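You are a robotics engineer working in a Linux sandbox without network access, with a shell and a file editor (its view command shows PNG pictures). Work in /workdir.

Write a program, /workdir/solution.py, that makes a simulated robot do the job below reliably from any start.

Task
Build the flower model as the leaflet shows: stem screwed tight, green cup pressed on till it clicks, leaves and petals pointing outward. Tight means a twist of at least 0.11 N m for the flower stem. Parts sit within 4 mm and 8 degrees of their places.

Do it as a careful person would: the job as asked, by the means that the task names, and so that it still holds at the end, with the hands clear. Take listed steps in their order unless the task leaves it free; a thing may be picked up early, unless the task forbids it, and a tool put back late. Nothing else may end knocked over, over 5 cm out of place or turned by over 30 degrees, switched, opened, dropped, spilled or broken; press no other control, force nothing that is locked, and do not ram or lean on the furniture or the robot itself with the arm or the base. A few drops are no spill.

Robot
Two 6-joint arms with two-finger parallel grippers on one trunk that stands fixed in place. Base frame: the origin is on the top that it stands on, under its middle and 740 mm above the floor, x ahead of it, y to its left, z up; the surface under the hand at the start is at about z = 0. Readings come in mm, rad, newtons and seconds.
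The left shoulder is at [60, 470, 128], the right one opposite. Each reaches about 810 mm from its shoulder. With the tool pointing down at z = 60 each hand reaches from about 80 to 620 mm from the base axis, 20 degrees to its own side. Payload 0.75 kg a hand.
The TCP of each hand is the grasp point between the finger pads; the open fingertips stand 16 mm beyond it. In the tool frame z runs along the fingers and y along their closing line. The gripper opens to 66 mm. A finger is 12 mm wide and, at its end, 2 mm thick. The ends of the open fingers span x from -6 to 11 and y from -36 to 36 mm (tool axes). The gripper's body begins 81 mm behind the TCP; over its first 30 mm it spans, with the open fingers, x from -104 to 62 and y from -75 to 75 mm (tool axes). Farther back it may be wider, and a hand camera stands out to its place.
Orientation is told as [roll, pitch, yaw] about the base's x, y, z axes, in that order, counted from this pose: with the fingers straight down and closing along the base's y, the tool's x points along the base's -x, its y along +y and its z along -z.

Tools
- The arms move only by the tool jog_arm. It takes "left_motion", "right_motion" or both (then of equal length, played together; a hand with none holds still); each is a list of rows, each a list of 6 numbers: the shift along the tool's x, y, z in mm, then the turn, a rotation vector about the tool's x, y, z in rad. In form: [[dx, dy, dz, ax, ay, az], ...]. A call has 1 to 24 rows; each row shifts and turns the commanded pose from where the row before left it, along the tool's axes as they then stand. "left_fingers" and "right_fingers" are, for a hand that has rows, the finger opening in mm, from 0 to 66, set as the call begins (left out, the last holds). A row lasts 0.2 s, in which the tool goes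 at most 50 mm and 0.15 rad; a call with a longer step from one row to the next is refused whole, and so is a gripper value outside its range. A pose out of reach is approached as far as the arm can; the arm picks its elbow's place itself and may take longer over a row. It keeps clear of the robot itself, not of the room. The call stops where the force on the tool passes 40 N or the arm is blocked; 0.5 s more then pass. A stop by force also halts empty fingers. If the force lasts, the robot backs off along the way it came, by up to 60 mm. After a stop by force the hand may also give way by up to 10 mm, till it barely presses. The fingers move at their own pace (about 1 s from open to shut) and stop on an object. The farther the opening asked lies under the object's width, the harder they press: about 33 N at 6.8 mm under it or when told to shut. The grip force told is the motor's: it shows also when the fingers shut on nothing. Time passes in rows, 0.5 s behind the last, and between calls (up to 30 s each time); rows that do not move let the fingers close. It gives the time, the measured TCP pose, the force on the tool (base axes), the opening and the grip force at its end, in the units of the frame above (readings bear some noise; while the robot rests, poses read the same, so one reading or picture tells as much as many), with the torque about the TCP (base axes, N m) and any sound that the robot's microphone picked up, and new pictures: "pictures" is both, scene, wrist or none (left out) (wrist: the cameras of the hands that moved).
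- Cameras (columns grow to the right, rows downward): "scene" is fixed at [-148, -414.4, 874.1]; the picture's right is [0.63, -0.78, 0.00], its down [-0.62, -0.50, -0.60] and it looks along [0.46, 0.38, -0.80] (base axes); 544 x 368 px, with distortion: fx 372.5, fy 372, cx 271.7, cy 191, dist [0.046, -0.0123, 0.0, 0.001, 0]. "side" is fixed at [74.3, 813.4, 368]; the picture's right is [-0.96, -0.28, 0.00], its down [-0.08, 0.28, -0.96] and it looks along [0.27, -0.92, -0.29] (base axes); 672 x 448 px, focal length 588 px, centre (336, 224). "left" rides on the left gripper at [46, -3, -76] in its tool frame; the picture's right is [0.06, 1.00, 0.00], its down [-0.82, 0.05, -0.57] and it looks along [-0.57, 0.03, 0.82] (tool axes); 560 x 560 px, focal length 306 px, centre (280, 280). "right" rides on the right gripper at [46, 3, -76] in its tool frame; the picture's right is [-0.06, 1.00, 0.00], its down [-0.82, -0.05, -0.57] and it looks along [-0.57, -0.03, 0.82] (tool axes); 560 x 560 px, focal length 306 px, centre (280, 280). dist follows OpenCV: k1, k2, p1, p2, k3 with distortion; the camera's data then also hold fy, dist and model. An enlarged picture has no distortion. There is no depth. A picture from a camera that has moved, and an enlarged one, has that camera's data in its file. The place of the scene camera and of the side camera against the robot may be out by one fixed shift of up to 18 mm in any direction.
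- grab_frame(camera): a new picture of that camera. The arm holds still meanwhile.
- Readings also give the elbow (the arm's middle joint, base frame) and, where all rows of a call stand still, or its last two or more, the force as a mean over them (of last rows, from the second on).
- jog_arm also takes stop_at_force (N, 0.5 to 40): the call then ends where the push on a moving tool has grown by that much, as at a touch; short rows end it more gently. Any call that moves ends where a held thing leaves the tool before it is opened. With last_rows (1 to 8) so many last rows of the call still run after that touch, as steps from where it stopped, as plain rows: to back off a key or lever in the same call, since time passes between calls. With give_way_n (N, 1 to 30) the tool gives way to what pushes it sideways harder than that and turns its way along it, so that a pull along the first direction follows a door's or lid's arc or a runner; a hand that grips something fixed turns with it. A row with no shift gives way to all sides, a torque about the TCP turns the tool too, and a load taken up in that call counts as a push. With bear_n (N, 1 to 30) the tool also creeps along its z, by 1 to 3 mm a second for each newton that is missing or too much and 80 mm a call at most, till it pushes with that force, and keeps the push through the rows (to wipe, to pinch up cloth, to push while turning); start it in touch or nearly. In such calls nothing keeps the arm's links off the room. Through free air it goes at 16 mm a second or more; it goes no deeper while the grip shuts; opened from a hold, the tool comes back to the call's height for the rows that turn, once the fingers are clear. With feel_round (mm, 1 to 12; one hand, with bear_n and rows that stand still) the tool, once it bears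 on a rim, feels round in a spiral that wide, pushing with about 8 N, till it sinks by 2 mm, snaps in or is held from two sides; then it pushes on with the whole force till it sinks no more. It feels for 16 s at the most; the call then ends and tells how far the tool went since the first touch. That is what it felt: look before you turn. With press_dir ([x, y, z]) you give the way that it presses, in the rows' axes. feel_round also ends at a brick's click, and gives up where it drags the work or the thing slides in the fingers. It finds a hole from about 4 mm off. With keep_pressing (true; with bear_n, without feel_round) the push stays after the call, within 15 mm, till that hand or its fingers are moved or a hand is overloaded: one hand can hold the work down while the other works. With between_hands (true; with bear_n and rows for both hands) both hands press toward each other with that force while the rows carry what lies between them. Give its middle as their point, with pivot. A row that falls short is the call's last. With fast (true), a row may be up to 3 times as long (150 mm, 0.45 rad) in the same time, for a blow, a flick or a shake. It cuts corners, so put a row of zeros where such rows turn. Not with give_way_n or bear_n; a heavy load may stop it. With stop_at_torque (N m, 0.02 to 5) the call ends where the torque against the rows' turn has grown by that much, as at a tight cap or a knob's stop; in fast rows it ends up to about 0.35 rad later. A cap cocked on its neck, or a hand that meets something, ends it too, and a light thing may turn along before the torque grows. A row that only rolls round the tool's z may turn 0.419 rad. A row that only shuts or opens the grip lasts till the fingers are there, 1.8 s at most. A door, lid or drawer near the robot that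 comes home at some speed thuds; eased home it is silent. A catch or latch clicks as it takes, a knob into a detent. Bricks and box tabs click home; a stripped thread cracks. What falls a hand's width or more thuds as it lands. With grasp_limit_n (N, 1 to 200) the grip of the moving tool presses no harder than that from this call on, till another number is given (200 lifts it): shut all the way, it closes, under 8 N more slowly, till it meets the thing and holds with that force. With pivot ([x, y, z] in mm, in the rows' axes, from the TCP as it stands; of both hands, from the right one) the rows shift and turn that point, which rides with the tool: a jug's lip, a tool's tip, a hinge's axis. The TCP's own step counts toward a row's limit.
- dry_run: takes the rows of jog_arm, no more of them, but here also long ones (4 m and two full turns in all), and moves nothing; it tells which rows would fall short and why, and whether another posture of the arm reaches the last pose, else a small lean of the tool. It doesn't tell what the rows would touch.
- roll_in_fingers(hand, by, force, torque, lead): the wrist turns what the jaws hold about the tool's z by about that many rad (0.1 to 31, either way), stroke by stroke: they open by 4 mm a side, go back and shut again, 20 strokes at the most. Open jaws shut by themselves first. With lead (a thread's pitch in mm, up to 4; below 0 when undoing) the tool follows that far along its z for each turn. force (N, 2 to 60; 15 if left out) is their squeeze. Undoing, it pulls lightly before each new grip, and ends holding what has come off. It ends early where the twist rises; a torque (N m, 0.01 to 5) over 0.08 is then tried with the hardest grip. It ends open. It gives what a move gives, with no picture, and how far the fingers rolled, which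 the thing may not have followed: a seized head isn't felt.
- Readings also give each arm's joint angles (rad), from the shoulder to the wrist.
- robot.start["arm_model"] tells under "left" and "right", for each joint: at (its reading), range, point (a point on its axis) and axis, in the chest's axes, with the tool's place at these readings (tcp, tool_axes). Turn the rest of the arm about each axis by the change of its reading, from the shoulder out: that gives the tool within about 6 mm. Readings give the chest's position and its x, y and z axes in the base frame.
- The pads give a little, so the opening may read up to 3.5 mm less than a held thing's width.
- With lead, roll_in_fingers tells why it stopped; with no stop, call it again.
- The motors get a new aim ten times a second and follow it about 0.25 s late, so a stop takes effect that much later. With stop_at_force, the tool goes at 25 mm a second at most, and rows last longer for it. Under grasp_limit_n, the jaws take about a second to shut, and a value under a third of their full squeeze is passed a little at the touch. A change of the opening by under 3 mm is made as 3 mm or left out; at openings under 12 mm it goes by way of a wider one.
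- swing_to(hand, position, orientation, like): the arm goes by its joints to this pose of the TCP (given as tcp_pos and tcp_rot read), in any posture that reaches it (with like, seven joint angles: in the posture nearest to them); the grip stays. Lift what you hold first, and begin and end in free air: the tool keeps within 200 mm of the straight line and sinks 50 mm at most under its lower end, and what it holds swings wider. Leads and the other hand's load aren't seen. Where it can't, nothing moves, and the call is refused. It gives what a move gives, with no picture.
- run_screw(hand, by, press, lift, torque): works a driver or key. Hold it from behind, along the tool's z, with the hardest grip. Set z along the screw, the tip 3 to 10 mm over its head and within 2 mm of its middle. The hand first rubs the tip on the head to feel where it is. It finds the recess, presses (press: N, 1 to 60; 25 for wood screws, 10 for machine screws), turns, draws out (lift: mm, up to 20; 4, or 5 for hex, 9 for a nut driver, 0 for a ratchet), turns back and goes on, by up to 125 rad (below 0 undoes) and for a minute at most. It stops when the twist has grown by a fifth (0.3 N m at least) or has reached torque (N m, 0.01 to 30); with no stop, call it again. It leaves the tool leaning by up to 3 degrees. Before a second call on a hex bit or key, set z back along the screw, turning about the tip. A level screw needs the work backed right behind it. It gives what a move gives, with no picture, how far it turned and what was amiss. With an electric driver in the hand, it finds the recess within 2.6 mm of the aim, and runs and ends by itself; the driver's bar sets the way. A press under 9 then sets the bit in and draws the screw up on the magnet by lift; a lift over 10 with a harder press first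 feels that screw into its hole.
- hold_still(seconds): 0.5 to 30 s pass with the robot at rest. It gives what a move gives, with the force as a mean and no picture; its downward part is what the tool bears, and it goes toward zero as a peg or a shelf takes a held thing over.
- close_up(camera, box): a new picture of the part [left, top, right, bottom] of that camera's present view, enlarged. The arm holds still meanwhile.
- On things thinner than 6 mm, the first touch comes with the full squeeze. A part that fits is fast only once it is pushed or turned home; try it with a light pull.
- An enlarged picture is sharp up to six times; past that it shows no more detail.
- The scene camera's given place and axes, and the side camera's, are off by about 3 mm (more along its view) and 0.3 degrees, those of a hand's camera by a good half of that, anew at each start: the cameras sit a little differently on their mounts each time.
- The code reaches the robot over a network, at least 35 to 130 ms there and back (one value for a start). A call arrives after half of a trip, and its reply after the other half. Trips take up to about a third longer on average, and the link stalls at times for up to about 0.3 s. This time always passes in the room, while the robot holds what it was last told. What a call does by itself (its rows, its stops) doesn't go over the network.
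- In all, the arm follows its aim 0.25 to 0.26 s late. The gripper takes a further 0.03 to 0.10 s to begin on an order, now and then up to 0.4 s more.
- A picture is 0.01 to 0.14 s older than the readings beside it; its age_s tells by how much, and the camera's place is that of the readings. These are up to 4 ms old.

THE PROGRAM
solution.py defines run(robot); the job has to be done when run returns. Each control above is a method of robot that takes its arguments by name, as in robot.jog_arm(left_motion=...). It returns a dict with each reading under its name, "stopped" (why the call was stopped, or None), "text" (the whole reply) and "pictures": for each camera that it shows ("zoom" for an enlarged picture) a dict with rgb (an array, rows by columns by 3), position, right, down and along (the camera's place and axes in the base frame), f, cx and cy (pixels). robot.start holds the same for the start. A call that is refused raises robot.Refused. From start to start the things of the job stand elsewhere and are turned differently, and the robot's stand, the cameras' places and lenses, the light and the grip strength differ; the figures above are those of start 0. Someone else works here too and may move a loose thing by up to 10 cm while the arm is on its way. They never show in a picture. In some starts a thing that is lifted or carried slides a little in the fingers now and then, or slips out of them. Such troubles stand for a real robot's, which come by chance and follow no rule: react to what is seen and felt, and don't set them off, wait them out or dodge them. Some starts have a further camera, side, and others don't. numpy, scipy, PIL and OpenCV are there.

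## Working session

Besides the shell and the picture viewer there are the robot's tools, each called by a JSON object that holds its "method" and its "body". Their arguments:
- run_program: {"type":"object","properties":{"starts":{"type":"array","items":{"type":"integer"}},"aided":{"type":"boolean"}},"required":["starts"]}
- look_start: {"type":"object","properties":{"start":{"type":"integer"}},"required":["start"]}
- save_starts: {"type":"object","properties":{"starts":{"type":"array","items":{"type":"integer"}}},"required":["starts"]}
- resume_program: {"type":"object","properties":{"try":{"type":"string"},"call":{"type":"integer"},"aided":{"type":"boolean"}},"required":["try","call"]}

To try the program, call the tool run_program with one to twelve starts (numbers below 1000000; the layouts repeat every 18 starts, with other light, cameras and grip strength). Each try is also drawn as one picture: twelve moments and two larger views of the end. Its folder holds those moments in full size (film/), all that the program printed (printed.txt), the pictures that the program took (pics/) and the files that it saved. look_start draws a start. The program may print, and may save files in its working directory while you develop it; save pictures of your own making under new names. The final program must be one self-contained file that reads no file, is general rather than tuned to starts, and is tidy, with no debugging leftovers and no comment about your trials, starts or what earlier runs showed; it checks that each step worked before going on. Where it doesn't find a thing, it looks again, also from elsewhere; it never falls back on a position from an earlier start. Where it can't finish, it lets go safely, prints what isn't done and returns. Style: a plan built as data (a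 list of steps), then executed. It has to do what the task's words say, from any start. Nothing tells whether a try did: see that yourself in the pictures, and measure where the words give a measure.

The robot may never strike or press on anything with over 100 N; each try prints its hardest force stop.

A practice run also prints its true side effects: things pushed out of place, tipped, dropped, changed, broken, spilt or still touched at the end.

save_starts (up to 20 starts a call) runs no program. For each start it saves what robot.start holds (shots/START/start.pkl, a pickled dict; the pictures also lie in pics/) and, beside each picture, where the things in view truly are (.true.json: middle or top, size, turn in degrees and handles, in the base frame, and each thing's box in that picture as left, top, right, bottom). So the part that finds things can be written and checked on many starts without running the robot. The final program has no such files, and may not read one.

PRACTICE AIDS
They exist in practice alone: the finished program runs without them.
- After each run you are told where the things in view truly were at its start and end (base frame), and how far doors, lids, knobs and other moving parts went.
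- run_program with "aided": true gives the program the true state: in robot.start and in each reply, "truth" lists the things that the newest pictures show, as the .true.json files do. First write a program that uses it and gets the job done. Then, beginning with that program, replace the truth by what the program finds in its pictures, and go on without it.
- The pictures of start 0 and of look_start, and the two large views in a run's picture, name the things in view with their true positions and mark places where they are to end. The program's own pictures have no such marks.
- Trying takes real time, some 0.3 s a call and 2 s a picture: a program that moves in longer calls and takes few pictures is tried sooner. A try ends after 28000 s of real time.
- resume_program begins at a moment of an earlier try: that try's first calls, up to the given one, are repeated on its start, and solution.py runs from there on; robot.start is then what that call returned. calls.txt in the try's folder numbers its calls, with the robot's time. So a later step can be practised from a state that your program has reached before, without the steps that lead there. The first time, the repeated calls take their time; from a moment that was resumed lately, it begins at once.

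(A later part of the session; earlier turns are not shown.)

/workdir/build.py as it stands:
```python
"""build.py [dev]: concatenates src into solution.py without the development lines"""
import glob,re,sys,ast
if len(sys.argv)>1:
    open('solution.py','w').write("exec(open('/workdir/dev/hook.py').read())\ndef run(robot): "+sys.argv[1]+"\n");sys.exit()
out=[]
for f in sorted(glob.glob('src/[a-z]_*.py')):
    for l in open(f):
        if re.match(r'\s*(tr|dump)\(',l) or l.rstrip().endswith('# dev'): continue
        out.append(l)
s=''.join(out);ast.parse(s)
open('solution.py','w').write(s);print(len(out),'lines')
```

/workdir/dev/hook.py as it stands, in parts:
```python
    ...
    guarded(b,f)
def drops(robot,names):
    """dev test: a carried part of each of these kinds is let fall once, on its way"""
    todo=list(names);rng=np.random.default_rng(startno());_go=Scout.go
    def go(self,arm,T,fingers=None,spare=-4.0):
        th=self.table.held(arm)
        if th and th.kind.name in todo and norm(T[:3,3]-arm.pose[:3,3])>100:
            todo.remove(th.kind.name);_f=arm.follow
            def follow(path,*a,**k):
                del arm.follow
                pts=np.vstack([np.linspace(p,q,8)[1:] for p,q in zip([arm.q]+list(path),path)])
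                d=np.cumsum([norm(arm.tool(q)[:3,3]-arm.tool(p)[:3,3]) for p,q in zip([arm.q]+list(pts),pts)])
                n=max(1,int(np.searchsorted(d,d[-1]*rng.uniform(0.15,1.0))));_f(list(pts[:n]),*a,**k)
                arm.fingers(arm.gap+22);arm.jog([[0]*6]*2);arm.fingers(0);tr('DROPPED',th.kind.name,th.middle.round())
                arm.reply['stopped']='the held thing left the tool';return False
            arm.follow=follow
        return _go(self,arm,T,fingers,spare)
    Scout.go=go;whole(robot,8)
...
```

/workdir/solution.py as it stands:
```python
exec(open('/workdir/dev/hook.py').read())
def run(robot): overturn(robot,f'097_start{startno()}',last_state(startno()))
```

```bash
cd /workdir; sed -i 's/^def drops(robot,names):/def drops(robot,names,low=0.15):/; s/rng.uniform(0.15,1.0)/rng.uniform(low,1.0)/; s/del PLAN\[7:\];drops(robot,\[.cup.\])/del PLAN[7:];globals().update(whole=lambda r,n,w=whole:w(r,4));drops(robot,["cup"],0.55)/' dev/hook.py; tail -3 dev/hook.py; python3 build.py "cup_drop(robot)"
```

```text
def last_state(k): return int(sorted(glob.glob(f'/workdir/runs/097_start{k}/state*.pkl'))[-1][-8:-4])
def cup_drop(robot):
    del PLAN[7:];globals().update(whole=lambda r,n,w=whole:w(r,4));drops(robot,["cup"],0.55)
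```

{"method": "run_program", "body": {"starts": [79,18,21,24,28,30,33,35]}}

```text
start 79: the program ran to its end; ended at 1044 s after 599 calls; force stops 0; side effects: none; picture: runs/100_start79/film.png
truly, at the start (base frame, mm): flower model base middle [271.0, -22.0, 26.0], turned -19.0 degrees; model petal middle [194.0, 219.0, 8.0], turned -5.0 degrees; model petal middle [345.0, 284.0, 35.0], turned -90.0 degrees; model petal middle [496.0, 319.0, 5.0], turned 106.0 degrees; model petal middle [300.0, 164.0, 35.0], turned -90.0 degrees; model petal middle [390.0, 164.0, 35.0], turned -90.0 degrees; model leaf middle [460.0, -340.0, 41.0], turned -90.0 degrees; model leaf middle [395.0, -340.0, 41.0], turned -90.0 degrees; model stamen middle [253.0, -195.0, 44.0], turned -90.0 degrees; model stamen middle [253.0, -237.0, 44.0], turned -90.0 degrees; model stamen middle [253.0, -279.0, 44.0], turned -90.0 degrees; model stamen middle [253.0, -321.0, 44.0], turned -90.0 degrees; model stamen middle [253.0, -363.0, 44.0], turned -90.0 degrees; model pistil middle [220.0, -485.0, 11.0], turned -174.0 degrees; flower stem middle [305.0, -230.0, 67.0], turned -90.0 degrees; sepal cup middle [400.0, -195.0, 34.0], turned -90.0 degrees
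truly, at the end (base frame, mm): flower model base middle [271.0, -22.0, 26.0], turned -20.0 degrees; model petal middle [194.0, 219.0, 8.0], turned -5.0 degrees; model petal middle [345.0, 284.0, 35.0], turned -90.0 degrees; model petal middle [496.0, 320.0, 5.0], turned 105.0 degrees; model petal middle [300.0, 164.0, 35.0], turned -90.0 degrees; model petal middle [390.0, 164.0, 35.0], turned -90.0 degrees; model leaf middle [185.0, -23.0, 50.0], turned 180.0 degrees; model leaf middle [336.0, -78.0, 50.0], turned -40.0 degrees; model stamen middle [253.0, -195.0, 44.0], turned -90.0 degrees; model stamen middle [253.0, -237.0, 44.0], turned -90.0 degrees; model stamen middle [253.0, -279.0, 44.0], turned -90.0 degrees; model stamen middle [253.0, -321.0, 44.0], turned -90.0 degrees; model stamen middle [253.0, -363.0, 44.0], turned -90.0 degrees; model pistil middle [220.0, -485.0, 11.0], turned -174.0 degrees; flower stem middle [271.0, -22.0, 91.0], turned -73.0 degrees; sepal cup middle [263.0, -22.0, 170.0], turned -92.0 degrees
set the cup on the stem: the right arm was stopped: the held thing left the tool
set the cup on the stem: no cup is to be seen
set the cup on the stem: no cup is to be seen
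set the cup on the stem: no cup is to be seen
Not done: set the cup on the stem; press the cup till it clicks

start 18: the program ran to its end; ended at 654 s after 431 calls; force stops 0; side effects: none; picture: runs/100_start18/film.png
truly, at the start (base frame, mm): flower model base middle [338.0, -11.0, 26.0], turned 87.0 degrees; model petal middle [213.0, 347.0, 5.0], turned 25.0 degrees; model petal middle [345.0, 284.0, 35.0], turned -90.0 degrees; model petal middle [430.0, 284.0, 35.0], turned -90.0 degrees; model petal middle [300.0, 164.0, 35.0], turned -90.0 degrees; model petal middle [390.0, 164.0, 35.0], turned -90.0 degrees; model leaf middle [460.0, -340.0, 41.0], turned -90.0 degrees; model leaf middle [341.0, -431.0, 3.0], turned -166.0 degrees; model stamen middle [253.0, -195.0, 44.0], turned -90.0 degrees; model stamen middle [253.0, -237.0, 44.0], turned -90.0 degrees; model stamen middle [253.0, -279.0, 44.0], turned -90.0 degrees; model stamen middle [253.0, -321.0, 44.0], turned -90.0 degrees; model stamen middle [253.0, -363.0, 44.0], turned -90.0 degrees; model pistil middle [278.0, -137.0, 47.0], turned 37.0 degrees; flower stem middle [305.0, -230.0, 67.0], turned -90.0 degrees; sepal cup middle [400.0, -195.0, 34.0], turned -90.0 degrees
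truly, at the end (base frame, mm): flower model base middle [338.0, -11.0, 26.0], turned 87.0 degrees; model petal middle [213.0, 348.0, 5.0], turned 25.0 degrees; model petal middle [345.0, 284.0, 35.0], turned -90.0 degrees; model petal middle [430.0, 284.0, 35.0], turned -90.0 degrees; model petal middle [300.0, 164.0, 35.0], turned -90.0 degrees; model petal middle [390.0, 164.0, 35.0], turned -90.0 degrees; model leaf middle [363.0, -93.0, 50.0], turned -73.0 degrees; model leaf middle [371.0, 68.0, 50.0], turned 67.0 degrees; model stamen middle [253.0, -195.0, 44.0], turned -90.0 degrees; model stamen middle [253.0, -237.0, 44.0], turned -90.0 degrees; model stamen middle [253.0, -279.0, 44.0], turned -90.0 degrees; model stamen middle [253.0, -321.0, 44.0], turned -90.0 degrees; model stamen middle [253.0, -363.0, 44.0], turned -90.0 degrees; model pistil middle [278.0, -137.0, 47.0], turned 37.0 degrees; flower stem middle [338.0, -11.0, 91.0], turned -159.0 degrees; sepal cup middle [332.0, -15.0, 163.0], turned -57.0 degrees
set the cup on the stem: the right arm was stopped: the held thing left the tool
The flower is built.

start 21: the program ran to its end; ended at 650 s after 423 calls; force stops 0; side effects: none; picture: runs/100_start21/film.png
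truly, at the start (base frame, mm): flower model base middle [306.0, -46.0, 26.0], turned -90.0 degrees; model petal middle [194.0, 283.0, 8.0], turned -30.0 degrees; model petal middle [339.0, 347.0, 11.0], turned -37.0 degrees; model petal middle [485.0, 361.0, 8.0], turned -89.0 degrees; model petal middle [189.0, 155.0, 8.0], turned 30.0 degrees; model petal middle [386.0, 148.0, 35.0], turned -90.0 degrees; model leaf middle [457.0, -356.0, 41.0], turned -90.0 degrees; model leaf middle [392.0, -357.0, 41.0], turned -90.0 degrees; model stamen middle [250.0, -211.0, 44.0], turned -90.0 degrees; model stamen middle [250.0, -253.0, 44.0], turned -90.0 degrees; model stamen middle [250.0, -295.0, 44.0], turned -90.0 degrees; model stamen middle [250.0, -337.0, 44.0], turned -90.0 degrees; model stamen middle [250.0, -379.0, 44.0], turned -90.0 degrees; model pistil middle [251.0, -158.0, 47.0], turned 36.0 degrees; flower stem middle [302.0, -246.0, 67.0], turned -90.0 degrees; sepal cup middle [396.0, -211.0, 34.0], turned -90.0 degrees
truly, at the end (base frame, mm): flower model base middle [307.0, -46.0, 26.0], turned -90.0 degrees; model petal middle [194.0, 283.0, 8.0], turned -29.0 degrees; model petal middle [339.0, 347.0, 10.0], turned -34.0 degrees; model petal middle [485.0, 361.0, 8.0], turned -89.0 degrees; model petal middle [189.0, 156.0, 8.0], turned 30.0 degrees; model petal middle [386.0, 148.0, 35.0], turned -90.0 degrees; model leaf middle [277.0, -126.0, 50.0], turned -110.0 degrees; model leaf middle [278.0, 35.0, 50.0], turned 110.0 degrees; model stamen middle [250.0, -211.0, 44.0], turned -90.0 degrees; model stamen middle [250.0, -253.0, 44.0], turned -90.0 degrees; model stamen middle [250.0, -295.0, 44.0], turned -90.0 degrees; model stamen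 middle [250.0, -337.0, 44.0], turned -90.0 degrees; model stamen middle [250.0, -379.0, 44.0], turned -90.0 degrees; model pistil middle [122.0, -219.0, 12.0], turned -109.0 degrees; flower stem middle [307.0, -46.0, 91.0], turned -77.0 degrees; sepal cup middle [313.0, -42.0, 163.0], turned 126.0 degrees
set the cup on the stem: the right arm was stopped: the held thing left the tool
The flower is built.

start 24: the program ran to its end; ended at 591 s after 393 calls; force stops 0; side effects: none; picture: runs/100_start24/film.png
truly, at the start (base frame, mm): flower model base middle [224.0, 14.0, 26.0], turned 87.0 degrees; model petal middle [20.0, 270.0, 4.0], turned -89.0 degrees; model petal middle [228.0, 347.0, 13.0], turned -110.0 degrees; model petal middle [378.0, 303.0, 35.0], turned -90.0 degrees; model petal middle [249.0, 183.0, 35.0], turned -90.0 degrees; model petal middle [339.0, 183.0, 35.0], turned -90.0 degrees; model leaf middle [409.0, -322.0, 41.0], turned -90.0 degrees; model leaf middle [344.0, -322.0, 41.0], turned -90.0 degrees; model stamen middle [202.0, -176.0, 44.0], turned -90.0 degrees; model stamen middle [202.0, -218.0, 44.0], turned -90.0 degrees; model stamen middle [202.0, -260.0, 44.0], turned -90.0 degrees; model stamen middle [202.0, -302.0, 44.0], turned -90.0 degrees; model stamen middle [202.0, -344.0, 44.0], turned -90.0 degrees; model pistil middle [146.0, -268.0, 47.0], turned 33.0 degrees; flower stem middle [254.0, -211.0, 67.0], turned -90.0 degrees; sepal cup middle [348.0, -176.0, 34.0], turned -90.0 degrees
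truly, at the end (base frame, mm): flower model base middle [224.0, 13.0, 26.0], turned 87.0 degrees; model petal middle [20.0, 270.0, 4.0], turned -89.0 degrees; model petal middle [228.0, 347.0, 13.0], turned -110.0 degrees; model petal middle [378.0, 303.0, 35.0], turned -90.0 degrees; model petal middle [248.0, 183.0, 35.0], turned -90.0 degrees; model petal middle [338.0, 183.0, 35.0], turned -90.0 degrees; model leaf middle [258.0, 92.0, 50.0], turned 67.0 degrees; model leaf middle [248.0, -69.0, 50.0], turned -73.0 degrees; model stamen middle [202.0, -176.0, 44.0], turned -90.0 degrees; model stamen middle [202.0, -218.0, 44.0], turned -90.0 degrees; model stamen middle [202.0, -260.0, 44.0], turned -90.0 degrees; model stamen middle [202.0, -302.0, 44.0], turned -90.0 degrees; model stamen middle [202.0, -344.0, 44.0], turned -90.0 degrees; model pistil middle [146.0, -268.0, 47.0], turned 33.0 degrees; flower stem middle [224.0, 13.0, 91.0], turned -84.0 degrees; sepal cup middle [218.0, 9.0, 163.0], turned -58.0 degrees
set the cup on the stem: the right arm was stopped: the held thing left the tool
The flower is built.

start 28: the program ran to its end; ended at 566 s after 370 calls; force stops 0; side effects: none; picture: runs/100_start28/film.png
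truly, at the start (base frame, mm): flower model base middle [363.0, 15.0, 26.0], turned -19.0 degrees; model petal middle [107.0, 178.0, 4.0], turned -91.0 degrees; model petal middle [345.0, 284.0, 35.0], turned -90.0 degrees; model petal middle [497.0, 357.0, 4.0], turned 118.0 degrees; model petal middle [300.0, 164.0, 35.0], turned -90.0 degrees; model petal middle [390.0, 164.0, 35.0], turned -90.0 degrees; model leaf middle [460.0, -340.0, 41.0], turned -90.0 degrees; model leaf middle [395.0, -340.0, 41.0], turned -90.0 degrees; model stamen middle [253.0, -195.0, 44.0], turned -90.0 degrees; model stamen middle [253.0, -237.0, 44.0], turned -90.0 degrees; model stamen middle [253.0, -279.0, 44.0], turned -90.0 degrees; model stamen middle [253.0, -321.0, 44.0], turned -90.0 degrees; model stamen middle [253.0, -363.0, 44.0], turned -90.0 degrees; model pistil middle [101.0, -333.0, 11.0], turned -88.0 degrees; flower stem middle [305.0, -230.0, 67.0], turned -90.0 degrees; sepal cup middle [400.0, -195.0, 34.0], turned -90.0 degrees
truly, at the end (base frame, mm): flower model base middle [362.0, 14.0, 26.0], turned -21.0 degrees; model petal middle [107.0, 178.0, 4.0], turned -91.0 degrees; model petal middle [345.0, 284.0, 35.0], turned -90.0 degrees; model petal middle [497.0, 357.0, 4.0], turned 118.0 degrees; model petal middle [300.0, 164.0, 35.0], turned -90.0 degrees; model petal middle [390.0, 164.0, 35.0], turned -90.0 degrees; model leaf middle [276.0, 17.0, 50.0], turned 179.0 degrees; model leaf middle [427.0, -42.0, 50.0], turned -41.0 degrees; model stamen middle [253.0, -195.0, 44.0], turned -90.0 degrees; model stamen middle [253.0, -237.0, 44.0], turned -90.0 degrees; model stamen middle [253.0, -279.0, 44.0], turned -90.0 degrees; model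 stamen middle [253.0, -321.0, 44.0], turned -90.0 degrees; model stamen middle [253.0, -363.0, 44.0], turned -90.0 degrees; model pistil middle [101.0, -333.0, 11.0], turned -88.0 degrees; flower stem middle [362.0, 14.0, 91.0], turned -87.0 degrees; sepal cup middle [367.0, 12.0, 169.0], turned 58.0 degrees
set the cup on the stem: the right arm was stopped: the held thing left the tool
set the cup on the stem: the cup is not in its seat
set the cup on the stem: the cup sits wrongly in the fingers
set the cup on the stem: the cup sits wrongly in the fingers
Not done: set the cup on the stem; press the cup till it clicks

start 30: the program ran to its end; ended at 561 s after 384 calls; force stops 0; side effects: none; picture: runs/100_start30/film.png
truly, at the start (base frame, mm): flower model base middle [205.0, 15.0, 26.0], turned -87.0 degrees; model petal middle [210.0, 334.0, 35.0], turned -90.0 degrees; model petal middle [295.0, 334.0, 35.0], turned -90.0 degrees; model petal middle [448.0, 409.0, 4.0], turned 122.0 degrees; model petal middle [250.0, 214.0, 35.0], turned -90.0 degrees; model petal middle [340.0, 214.0, 35.0], turned -90.0 degrees; model leaf middle [410.0, -290.0, 41.0], turned -90.0 degrees; model leaf middle [345.0, -290.0, 41.0], turned -90.0 degrees; model stamen middle [203.0, -145.0, 44.0], turned -90.0 degrees; model stamen middle [203.0, -187.0, 44.0], turned -90.0 degrees; model stamen middle [203.0, -229.0, 44.0], turned -90.0 degrees; model stamen middle [203.0, -271.0, 44.0], turned -90.0 degrees; model stamen middle [203.0, -313.0, 44.0], turned -90.0 degrees; model pistil middle [221.0, -446.0, 11.0], turned 5.0 degrees; flower stem middle [255.0, -180.0, 67.0], turned -90.0 degrees; sepal cup middle [350.0, -145.0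, 34.0], turned -90.0 degrees
truly, at the end (base frame, mm): flower model base middle [205.0, 15.0, 26.0], turned -88.0 degrees; model petal middle [210.0, 334.0, 35.0], turned -90.0 degrees; model petal middle [295.0, 334.0, 35.0], turned -90.0 degrees; model petal middle [448.0, 409.0, 4.0], turned 122.0 degrees; model petal middle [250.0, 214.0, 35.0], turned -90.0 degrees; model petal middle [340.0, 214.0, 35.0], turned -90.0 degrees; model leaf middle [179.0, -67.0, 50.0], turned -108.0 degrees; model leaf middle [173.0, 94.0, 50.0], turned 112.0 degrees; model stamen middle [203.0, -145.0, 44.0], turned -90.0 degrees; model stamen middle [203.0, -187.0, 44.0], turned -90.0 degrees; model stamen middle [203.0, -229.0, 44.0], turned -90.0 degrees; model stamen middle [203.0, -271.0, 44.0], turned -90.0 degrees; model stamen middle [203.0, -313.0, 44.0], turned -90.0 degrees; model pistil middle [221.0, -446.0, 11.0], turned 5.0 degrees; flower stem middle [205.0, 15.0, 91.0], turned -91.0 degrees; sepal cup middle [198.0, 14.0, 163.0], turned -88.0 degrees
set the cup on the stem: the right arm was stopped: the held thing left the tool
The flower is built.

start 33: the program ran to its end; ended at 538 s after 374 calls; force stops 0; side effects: none; picture: runs/100_start33/film.png
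truly, at the start (base frame, mm): flower model base middle [350.0, -17.0, 26.0], turned -12.0 degrees; model petal middle [199.0, 316.0, 15.0], turned 4.0 degrees; model petal middle [330.0, 283.0, 35.0], turned -89.0 degrees; model petal middle [497.0, 357.0, 4.0], turned -72.0 degrees; model petal middle [286.0, 163.0, 35.0], turned -89.0 degrees; model petal middle [376.0, 164.0, 35.0], turned -89.0 degrees; model leaf middle [501.0, -376.0, 3.0], turned -108.0 degrees; model leaf middle [329.0, -402.0, 7.0], turned 116.0 degrees; model stamen middle [245.0, -197.0, 44.0], turned -89.0 degrees; model stamen middle [245.0, -239.0, 44.0], turned -89.0 degrees; model stamen middle [246.0, -281.0, 44.0], turned -89.0 degrees; model stamen middle [247.0, -323.0, 44.0], turned -89.0 degrees; model stamen middle [247.0, -365.0, 44.0], turned -89.0 degrees; model pistil middle [211.0, -376.0, 47.0], turned 107.0 degrees; flower stem middle [297.0, -231.0, 67.0], turned -89.0 degrees; sepal cup middle [391.0, -195.0, 34.0], turned -89.0 degrees
truly, at the end (base frame, mm): flower model base middle [350.0, -18.0, 26.0], turned -12.0 degrees; model petal middle [199.0, 316.0, 15.0], turned 4.0 degrees; model petal middle [330.0, 283.0, 35.0], turned -89.0 degrees; model petal middle [497.0, 357.0, 4.0], turned -72.0 degrees; model petal middle [286.0, 163.0, 35.0], turned -89.0 degrees; model petal middle [376.0, 164.0, 35.0], turned -89.0 degrees; model leaf middle [423.0, -62.0, 50.0], turned -32.0 degrees; model leaf middle [265.0, -30.0, 50.0], turned -172.0 degrees; model stamen middle [245.0, -197.0, 44.0], turned -89.0 degrees; model stamen middle [245.0, -239.0, 44.0], turned -89.0 degrees; model stamen middle [246.0, -281.0, 44.0], turned -89.0 degrees; model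 stamen middle [247.0, -323.0, 44.0], turned -89.0 degrees; model stamen middle [247.0, -365.0, 44.0], turned -89.0 degrees; model pistil middle [211.0, -376.0, 47.0], turned 107.0 degrees; flower stem middle [350.0, -18.0, 91.0], turned -6.0 degrees; sepal cup middle [347.0, -11.0, 163.0], turned -156.0 degrees
set the cup on the stem: the right arm was stopped: the held thing left the tool
The flower is built.

start 35: the program ran to its end; ended at 604 s after 413 calls; force stops 0; side effects: none; picture: runs/100_start35/film.png
truly, at the start (base frame, mm): flower model base middle [263.0, 36.0, 26.0], turned -171.0 degrees; model petal middle [203.0, 389.0, 11.0], turned -54.0 degrees; model petal middle [328.0, 335.0, 35.0], turned -89.0 degrees; model petal middle [523.0, 321.0, 4.0], turned 113.0 degrees; model petal middle [286.0, 214.0, 35.0], turned -89.0 degrees; model petal middle [376.0, 216.0, 35.0], turned -89.0 degrees; model leaf middle [523.0, -363.0, 3.0], turned 29.0 degrees; model leaf middle [393.0, -288.0, 41.0], turned -89.0 degrees; model stamen middle [248.0, -146.0, 44.0], turned -89.0 degrees; model stamen middle [249.0, -188.0, 44.0], turned -89.0 degrees; model stamen middle [250.0, -230.0, 44.0], turned -89.0 degrees; model stamen middle [251.0, -272.0, 44.0], turned -89.0 degrees; model stamen middle [252.0, -314.0, 44.0], turned -89.0 degrees; model pistil middle [325.0, -347.0, 47.0], turned -175.0 degrees; flower stem middle [301.0, -180.0, 67.0], turned -89.0 degrees; sepal cup middle [394.0, -142.0, 34.0], turned -89.0 degrees
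truly, at the end (base frame, mm): flower model base middle [263.0, 36.0, 26.0], turned -171.0 degrees; model petal middle [203.0, 389.0, 11.0], turned -55.0 degrees; model petal middle [328.0, 335.0, 35.0], turned -89.0 degrees; model petal middle [523.0, 321.0, 4.0], turned 113.0 degrees; model petal middle [286.0, 214.0, 35.0], turned -89.0 degrees; model petal middle [376.0, 216.0, 35.0], turned -89.0 degrees; model leaf middle [179.0, 53.0, 50.0], turned 169.0 degrees; model leaf middle [338.0, 78.0, 50.0], turned 29.0 degrees; model stamen middle [248.0, -146.0, 44.0], turned -89.0 degrees; model stamen middle [249.0, -188.0, 44.0], turned -89.0 degrees; model stamen middle [250.0, -230.0, 44.0], turned -89.0 degrees; model stamen middle [251.0, -272.0, 44.0], turned -89.0 degrees; model stamen middle [252.0, -314.0, 44.0], turned -89.0 degrees; model pistil middle [325.0, -347.0, 47.0], turned -175.0 degrees; flower stem middle [263.0, 36.0, 91.0], turned -69.0 degrees; sepal cup middle [256.0, 38.0, 163.0], turned -99.0 degrees
set the cup on the stem: the right arm was stopped: the held thing left the tool
The flower is built.
```

```bash
cd /workdir; for k in 18 33; do grep -E "most|SCREWED" runs/100_start$k/trace.txt | tail -7 | cut -c1-60 | tr '\n' ';'; echo; grep -E "TAKE stem|SEATED stem" runs/100_start$k/trace.txt | cut -c1-110; done; for k in 79 28; do echo == $k; sed -n '/DROPPED/,$p' runs/100_start$k/trace.txt | grep -v "bear" | cut -c1-135 | head -34; done; for k in 18 21 24 30 33 35; do echo -n "$k: "; sed -n '/DROPPED/,$p' runs/100_start$k/trace.txt | grep -E "DROPPED|spot cup|LAY" | head -2 | cut -c1-66 | tr '\n' ' '; grep -c LAY.cup runs/100_start$k/trace.txt; done
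```

```text
199    most 0.23;210    most 0.133;213    most 0.31;220 SCREWED 2 [ 0.7  0.6 -1. ] [ -0.7   0.2 -64.9];
82 TAKE stem right cost 0.2 lean 1 off [ 2.1 -0.3 80.5] gap 16.8
109 SEATED stem [ 0.2  0.4  4.5 -0.1  0.   0.8]
189    most 0.173;192    most 0.187;195    most 0.197;198    most 0.223;210    most 0.18;213    most 0.203;220 SCREWED 2 [-1.8  0.7 -0.8] [  -0.7    0.2 -165.3];
81 TAKE stem right cost 0.2 lean 1 off [ 3.7 -0.  81.5] gap 16.8
102 SEATED stem [-0.1 -0.4  5.  -0.1 -0.4  2.1]
== 79
325 DROPPED cup [269. -23. 202.]
325 SETBACK the right arm was stopped: the held thing left the tool
325 STATE setback
329  fit spot petal 0.00 258 [307.1 203.   22.7] tilt 2.6 d [0. 0. 0.] [0. 0. 0.]
330  fit spot petal 0.00 284 [397.1 202.1  22.2] tilt 2.6 d [0. 0. 0.] [0. 0. 0.]
333  fit spot petal 0.99 269 [307.8 204.3  25.2] tilt 3.1 d [ 0.7 -0.4  1.3] [-0.   0.8 -0.1]
334  fit spot petal 0.99 250 [398.4 202.5  27.4] tilt 3.7 d [ 1.6 -0.9  2.8] [1.4 1.  0.8]
337  fit spot petal 0.94 276 [396.6 202.9  24.9] tilt 3.0 d [ 0.5 -0.4 -0.2] [1.4 0.4 0.3]
354  fit spot petal 0.83 296 [393.1 207.1  22. ] tilt 2.7 d [ 0.2  0.5 -1.8] [ 0.6 -0.8 -0.1]
366  fit spot petal 0.00 280 [393.1 207.1  21.9] tilt 2.7 d [0. 0. 0.] [0. 0. 0.]
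382  fit spot stamen 0.00 264 [ 255.4 -196.2   24.3] tilt 0.3 d [0. 0. 0.] [0. 0. 0.]
383  fit spot petal 0.93 291 [397.1 202.9  26.2] tilt 2.6 d [0.8 1.  1.1] [ 1.3 -0.9 -1. ]
407  fit spot cup 0.30 135 [365.3  96.7  23.7] tilt 152.6 d [-1.8 -4.2 -0.2] [-4.7 -3.5 -0.4]
407  fit spot cup 0.30 136 [367.3 100.2  22.7] tilt 155.3 d [ 0.6 -1.7  0.8] [-4.  -0.7 -3.1]
407  fit spot cup 0.32 120 [358.6  94.1  22.9] tilt 157.7 d [ 0.9 -4.1 -0.2] [ 1.8 -1.9 -0.5]
408  fit spot stamen 0.83 197 [ 255.  -195.3   25. ] tilt 0.4 d [-1.   0.2  3.6] [-0.2 -0.1 -3.1]
427  fit spot petal 0.00 279 [397.1 202.9  26.2] tilt 2.6 d [0. 0. 0.] [0. 0. 0.]
443  fit spot stamen 0.00 265 [ 255.  -195.3   25. ] tilt 0.4 d [0. 0. 0.] [0. 0. 0.]
444  fit spot petal 0.93 291 [397.  203.9  26.2] tilt 2.7 d [-0.6  1.   0.6] [ 1.3 -1.  -1. ]
460 SETBACK no cup is to be seen
460 STATE setback
468  fit spot stamen 0.83 196 [ 255.3 -195.6   24.8] tilt 0.3 d [-1.  -0.6  3.1] [-0.9  0.1 -0.3]
487  fit spot petal 0.00 279 [397.  203.9  26.2] tilt 2.7 d [0. 0. 0.] [0. 0. 0.]
503  fit spot stamen 0.00 224 [ 255.3 -195.6   24.8] tilt 0.3 d [0. 0. 0.] [0. 0. 0.]
504  fit spot petal 0.93 291 [397.2 202.8  26.3] tilt 2.5 d [-0.4  1.   1.3] [ 1.2 -1.1 -0.9]
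520 SETBACK no cup is to be seen
520 STATE setback
535  fit spot stamen 0.84 196 [ 255.1 -195.6   24.7] tilt 0.3 d [-0.2 -0.2  3.3] [-0.  -1.  -2.6]
564  fit spot petal 0.00 279 [397.2 202.8  26.3] tilt 2.5 d [0. 0. 0.] [0. 0. 0.]
580  fit spot stamen 0.00 266 [ 255.1 -195.6   24.7] tilt 0.3 d [0. 0. 0.] [0. 0. 0.]
581  fit spot petal 0.93 291 [397.1 203.4  26.5] tilt 2.8 d [-0.5  1.1  1.2] [ 1.3 -0.8 -1. ]
597 SETBACK no cup is to be seen
597 STATE setback
599 STATE take the hands clear
== 28
294 DROPPED cup [368. -10. 196.]
294 SETBACK the right arm was stopped: the held thing left the tool
294 STATE setback
298  fit spot cup 0.99 252 [154.2  43.6  35.2] tilt 0.6 d [0.7 0.1 0.1] [-0.2 -0.3 -0. ]
301  fit spot cup 0.83 281 [153.2  43.1  34.5] tilt 0.5 d [-0.1  0.1 -0. ] [-0.1 -0.   0.1]
301 view 3.98 [0. 0. 0.]
304  fit spot stalk 0.83 231 [359.6  16.5  32.4] tilt 0.5 d [-0.4  0.   0.4] [0.1 0.2 0.1]
307  fit spot cup 0.87 264 [153.1  41.4  36.2] tilt 0.6 d [1.7 0.1 1.6] [ 0.2 -0.1  0.2]
310  fit spot cup 1.00 251 [152.8  42.4  35.9] tilt 0.7 d [-1.  -0.5 -0.3] [ 0.1 -0.   0. ]
314 TAKE cup left cost 0.3 lean 20 off [ 4.2 -0.4 19.6] gap 26.6
316  fit in_fingers cup 0.98 216 [155.   43.   40.5] tilt 0.6 d [0.6 0.3 0.5] [-0.2 -0.2  0.1]
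316 EXAMINED 0 0.98 216 [ 0.6  0.3  0.5 -0.2 -0.2  0.1] True
319  fit in_fingers cup 0.97 216 [359.5  17.7 196. ] tilt 0.3 d [0. 0. 0.] [-0. -0.  0.]
319 EXAMINED 0 0.97 216 [ 0.  0.  0. -0. -0.  0.] True
323 over 1.2 [-0.1  1.2 15.8]
324    lower [ 0.3 -0.  10.7] [0.5, -1.1, 3.1] 26.6
338    height True slid -0.5 5.2
342  fit spot cup 0.41 269 [357.2  17.2 178.7] tilt 1.8 d [-1.  -0.8  4.7] [ 0.3 -1.6  2.2]
342  fit spot cup 0.98 266 [357.3  17.1 179.4] tilt 3.8 d [-1.  -0.6  5.5] [ 1.4 -3.2 -0.6]
342 SEATED cup [-0.9 -0.7  5.5  1.6 -3.   7.3]
343  fit spot stalk 0.00 0 [359.3  16.3  32.1] tilt 0.4 d [0. 0. 0.] [0. 0. 0.]
345  fit spot stalk 0.00 0 [359.3  16.3  32.1] tilt 0.4 d [0. 0. 0.] [0. 0. 0.]
347  fit spot stalk 0.88 114 [360.8  15.6  33.4] tilt 0.2 d [0.1 1.6 1.2] [-0.2 -0.2 -0.1]
348  fit spot cup 0.17 317 [358.9  17.3 177.4] tilt 1.0 d [-1.2 -0.6  3.1] [0.7 0.  3.5]
348  fit spot cup 0.17 318 [355.6  17.3 176.7] tilt 1.9 d [-0.8  0.5  2.4] [1.3 1.3 4.1]
348  fit spot cup 0.29 317 [358.4  13.8 176.4] tilt 1.7 d [-1.1  1.2  2. ] [ 0.7 -1.3  4.7]
348  fit spot cup 0.61 318 [358.2  16.8 180.3] tilt 3.7 d [-1.  -1.3  6. ] [ 1.7 -2.9 -0.4]
348  fit spot cup 0.89 316 [357.9  17.1 181. ] tilt 3.7 d [-1.2 -1.6  0.7] [ 1.8 -3.   7.5]
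348 SEATED cup [-1.2 -1.6  6.7  1.8 -2.9  7.4]
350  fit spot stalk 0.37 69 [361.   18.6  32.3] tilt 1.8 d [-2.4 -0.5 -0.3] [ 1.4  0.5 -1.4]
350  fit spot stalk 0.45 62 [363.1  14.9  35.7] tilt 0.8 d [ 3.  -4.2  3.2] [-0.1 -0.8  0. ]
350  fit spot stalk 0.72 61 [361.   14.5  45.6] tilt 4.6 d [-6.   2.3 13. ] [-3.1  3.6  2.9]
350 SETBACK the cup is not in its seat
350 STATE setback
18: 333 DROPPED cup [390. -95. 175.] 337  fit spot cup 0.66 243 [485.3 -36.1  27.7] tilt 167.8 d [-1.8  1
21: 336 DROPPED cup [324. -57. 200.] 340  fit spot cup 0.97 288 [ 419.9 -176.4   23.8] tilt 179.5 d [-0 1
24: 333 DROPPED cup [287. -57. 177.] 337  fit spot cup 0.97 312 [314.8 -62.2  59.7] tilt 37.9 d [0.4 0. 0
30: 325 DROPPED cup [302. -62. 163.] 329  fit spot cup 0.99 314 [307.8 -61.2  43.6] tilt 2.1 d [ 0.1  0 0
33: 316 DROPPED cup [376. -93. 201.] 320  fit spot cup 0.99 319 [ 364.4 -129.8   48.1] tilt 22.1 d [-0. 0
35: 355 DROPPED cup [328. -29. 174.] 359  fit spot cup 0.97 311 [343.6 -39.9  47.6] tilt 7.6 d [0.8 0.5 0
```

```bash
cd /workdir && ls && ls src && wc -l src/* && cat src/g_room.py | head -150
```

```text
build.py
dev
mont.py
pics
runs
shots
solution.py
src
start0
v
a_geom.py
b_shape.py
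c_parts.py
d_vision.py
e_arm.py
f_find.py
g_room.py
h_choose.py
i_survey.py
j_handle.py
k_build.py
l_plan.py
    99 src/a_geom.py
   114 src/b_shape.py
   160 src/c_parts.py
   247 src/d_vision.py
   270 src/e_arm.py
    96 src/f_find.py
   292 src/g_room.py
   123 src/h_choose.py
   242 src/i_survey.py
   232 src/j_handle.py
   368 src/k_build.py
    46 src/l_plan.py
  2289 total


# ----------------------------------------------------------------------------
# The table: what stands where, and how much room it leaves the hands.
# ----------------------------------------------------------------------------
class Setback(Exception):
    """A step did not go as planned."""


class Thing:
    """Its pose is counted from its host's (a hand or another thing), if it has one.
    fast: screwed or clicked home. tries: the tool's poses in which taking or seating it has failed.
    width, gripped: its width in the hand and the pads' last sure height on it. hints: unconfirmed poses in the hand."""

    def __init__(self, kind, T):
        self.kind, self.local = kind, T
        self.host, self.seat, self.fast, self.tries = None, None, False, []
        self.width, self.gripped, self.hints = 0.0, 0.0, []

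    @property
    def pose(self):
        return self.host.pose @ self.local if self.host else self.local

    @pose.setter
    def pose(self, T):
        self.local = inv(self.host.pose) @ T if self.host else T

    @property
    def middle(self):
        return put(self.pose, self.kind.shape.middle)

    @property
    def upright(self):
        return self.pose[2, 2] > math.cos(9 * DEG)

    def attach(self, host):
        T, self.host = self.pose, host
        self.pose = T


@lru_cache(None)
def hand_hull(gap, solid=False):
    """Corners, planes and the index of each convex piece's first plane. solid: with the room between the fingers."""
    pieces = list(finger_shape(gap).points.reshape(4, 10, 3)[::2, :8].reshape(1 if solid else 2, -1, 3))
    for back, front, half, far, near in ((-30, 26, min(gap / 2 + 42, 75), -82, -60), (-24, 24, 75, -112, -81),
                                         (20, 64, 22, -125, -74), (-109, 30, 42, -160, -100),
                                         (-42, 42, 42, -230, -111)):
        pieces.append(np.array([[x, y, z] for x in (back, front) for y in (-half, half) for z in (far, near)]))
    planes = [np.unique(ConvexHull(piece).equations.round(4), axis=0) for piece in pieces]
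    return np.vstack(pieces), np.vstack(planes), np.cumsum([0] + [len(p) for p in planes[:-1]])


# A view is counted from the left shoulder and mirrored for the right: bearing, distance, height, camera's way, lean.
HOME = (5, 300, 330, -90, -5)


def view_pose(arm, view):
    bearing, distance, height, way, lean = view
    side = np.sign(arm.shoulder[1])
    place = arm.shoulder * [1, 1, 0] + rot(Z * side * bearing * DEG) @ X * distance + Z * height
    return tool_pose(place, side * (bearing + way) * DEG, lean * DEG)


def fixtures(arms):
    """Points on the camera's pole and on the arms' feet."""
    posts = [lathe([(50, 0), (50, 50), (30, 90), (40, 400)], "blank")]
    posts += [moved(shift(*arm.shoulder[:2], 0), lathe([(105, 0), (105, 15), (75, 25), (75, 175)], "blank"))
              for arm in arms]
    return Shape(*posts).cloud(15.0)


def foot_room(arm, T):
    """About how much nearer to the arm's foot the robot lets the hand come."""
    spots = put(T, [[-6, 0, -44], [-95, 0, -99], [-4, 0, -102]]) - arm.shoulder * [1, 1, 0]
    out, up = np.hypot(spots[:, 0], spots[:, 1]) - 130, spots[:, 2] - 68
    return np.min(np.hypot(np.maximum(out, 0), np.maximum(up, 0)) - [32, 15, 64])


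class Table:
    """edge: the y of its right edge, behind which a wall stands. It is no nearer than the arm's foot allows."""

    def __init__(self, arms):
        self.arms, self.things, self.fixtures = arms, [], fixtures(arms)
        self.edge = arms[1].shoulder[1] - 75

    def find_edge(self, pictures):
        """The edge is where the wood ends."""
        x, y = np.meshgrid(np.arange(180, 520, 8.0), np.arange(self.edge, -800, -4))
        votes = np.zeros(x.shape)
        for picture in pictures:
            points = np.stack([x, y, 0 * x], -1)
            uv = picture.pixels(points)
            shown = picture.inside(uv, 1) & (put(inv(picture.eye), points)[..., 2] < 650)
            column, row = uv[shown].astype(int).T
            votes[shown] += (picture.mask("wood")[row, column] - 0.4) * ~picture.cover(picture.screens)[row, column]
        self.edge = y[np.argmax(np.cumsum(votes.sum(1))), 0]

    def wall_room(self, arm, T, corners):
        """How far the hand and the elbow keep from the wall."""
        if arm is self.arms[0]:
            return math.inf
        waist, lift = arm.joints(T)[:2]
        elbow = arm.shoulder[1] + min(305 * math.sin(lift - back) * math.sin(waist) for back in (0, 0.2))
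        return min(elbow - 72 * abs(math.cos(waist)) - 10, corners[:, 1].min() - 3) - (self.edge - 38)

    def all(self, *kinds):
        return [thing for thing in self.things if thing.kind in kinds]

    def one(self, kind):
        return next(iter(self.all(kind)), None)

    def loose(self, *kinds):
        return [thing for thing in self.all(*kinds) if thing.seat is None and thing.host not in self.arms]

    def seated(self, *kinds):
        return [thing for thing in self.all(*kinds) if thing.seat is not None]

    def held(self, arm):
        return next((thing for thing in self.things if thing.host is arm), None)

    def shapes(self, *without):
        return [(thing.kind.shape, thing.pose) for thing in self.things
                if thing not in without and thing.kind not in (TRAY, BOARD)]

    def floor(self, points):
        """The height of the tray or the table under these points."""
        tray = self.one(TRAY)
        if tray is None:
            return TRAY_TOP / 2
        return TRAY_TOP * np.all(np.abs(put(inv(tray.pose), points)[..., :2]) < TRAY_HALF + 8, axis=-1)

    def floors(self, picture, pixel):
        """The heights at which a thing at this pixel may lie: on the tray or table, on the base or on the cup."""
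        tops = [thing.pose[:3, 3] for thing in self.all(BASE, CUP)]
        return [self.floor(picture.on_level(pixel, 30))] + [
            top[2] for top in tops if norm(picture.on_level(pixel, top[2] + 10) - top) < 90]


class Room:
    """The room that one arm has among all things but some, while the other is at home.
    Where those seem to lie under the floor, the floor is taken to be that much lower."""

    def __init__(self, table, arm, *without):
        self.table, self.arm = table, arm
        other = table.arms[1 - table.arms.index(arm)]
        self.points = np.vstack([put(thing.pose, thing.kind.cloud) for thing in table.things
                                 if thing not in without and thing.host is not arm]
                                + [table.fixtures, put(view_pose(other, HOME), hand_hull(66)[0])])
        self.tree = cKDTree(self.points)
        feet = [min(put(thing.pose, thing.kind.shape.points), key=lambda point: point[2]) for thing in without]
```

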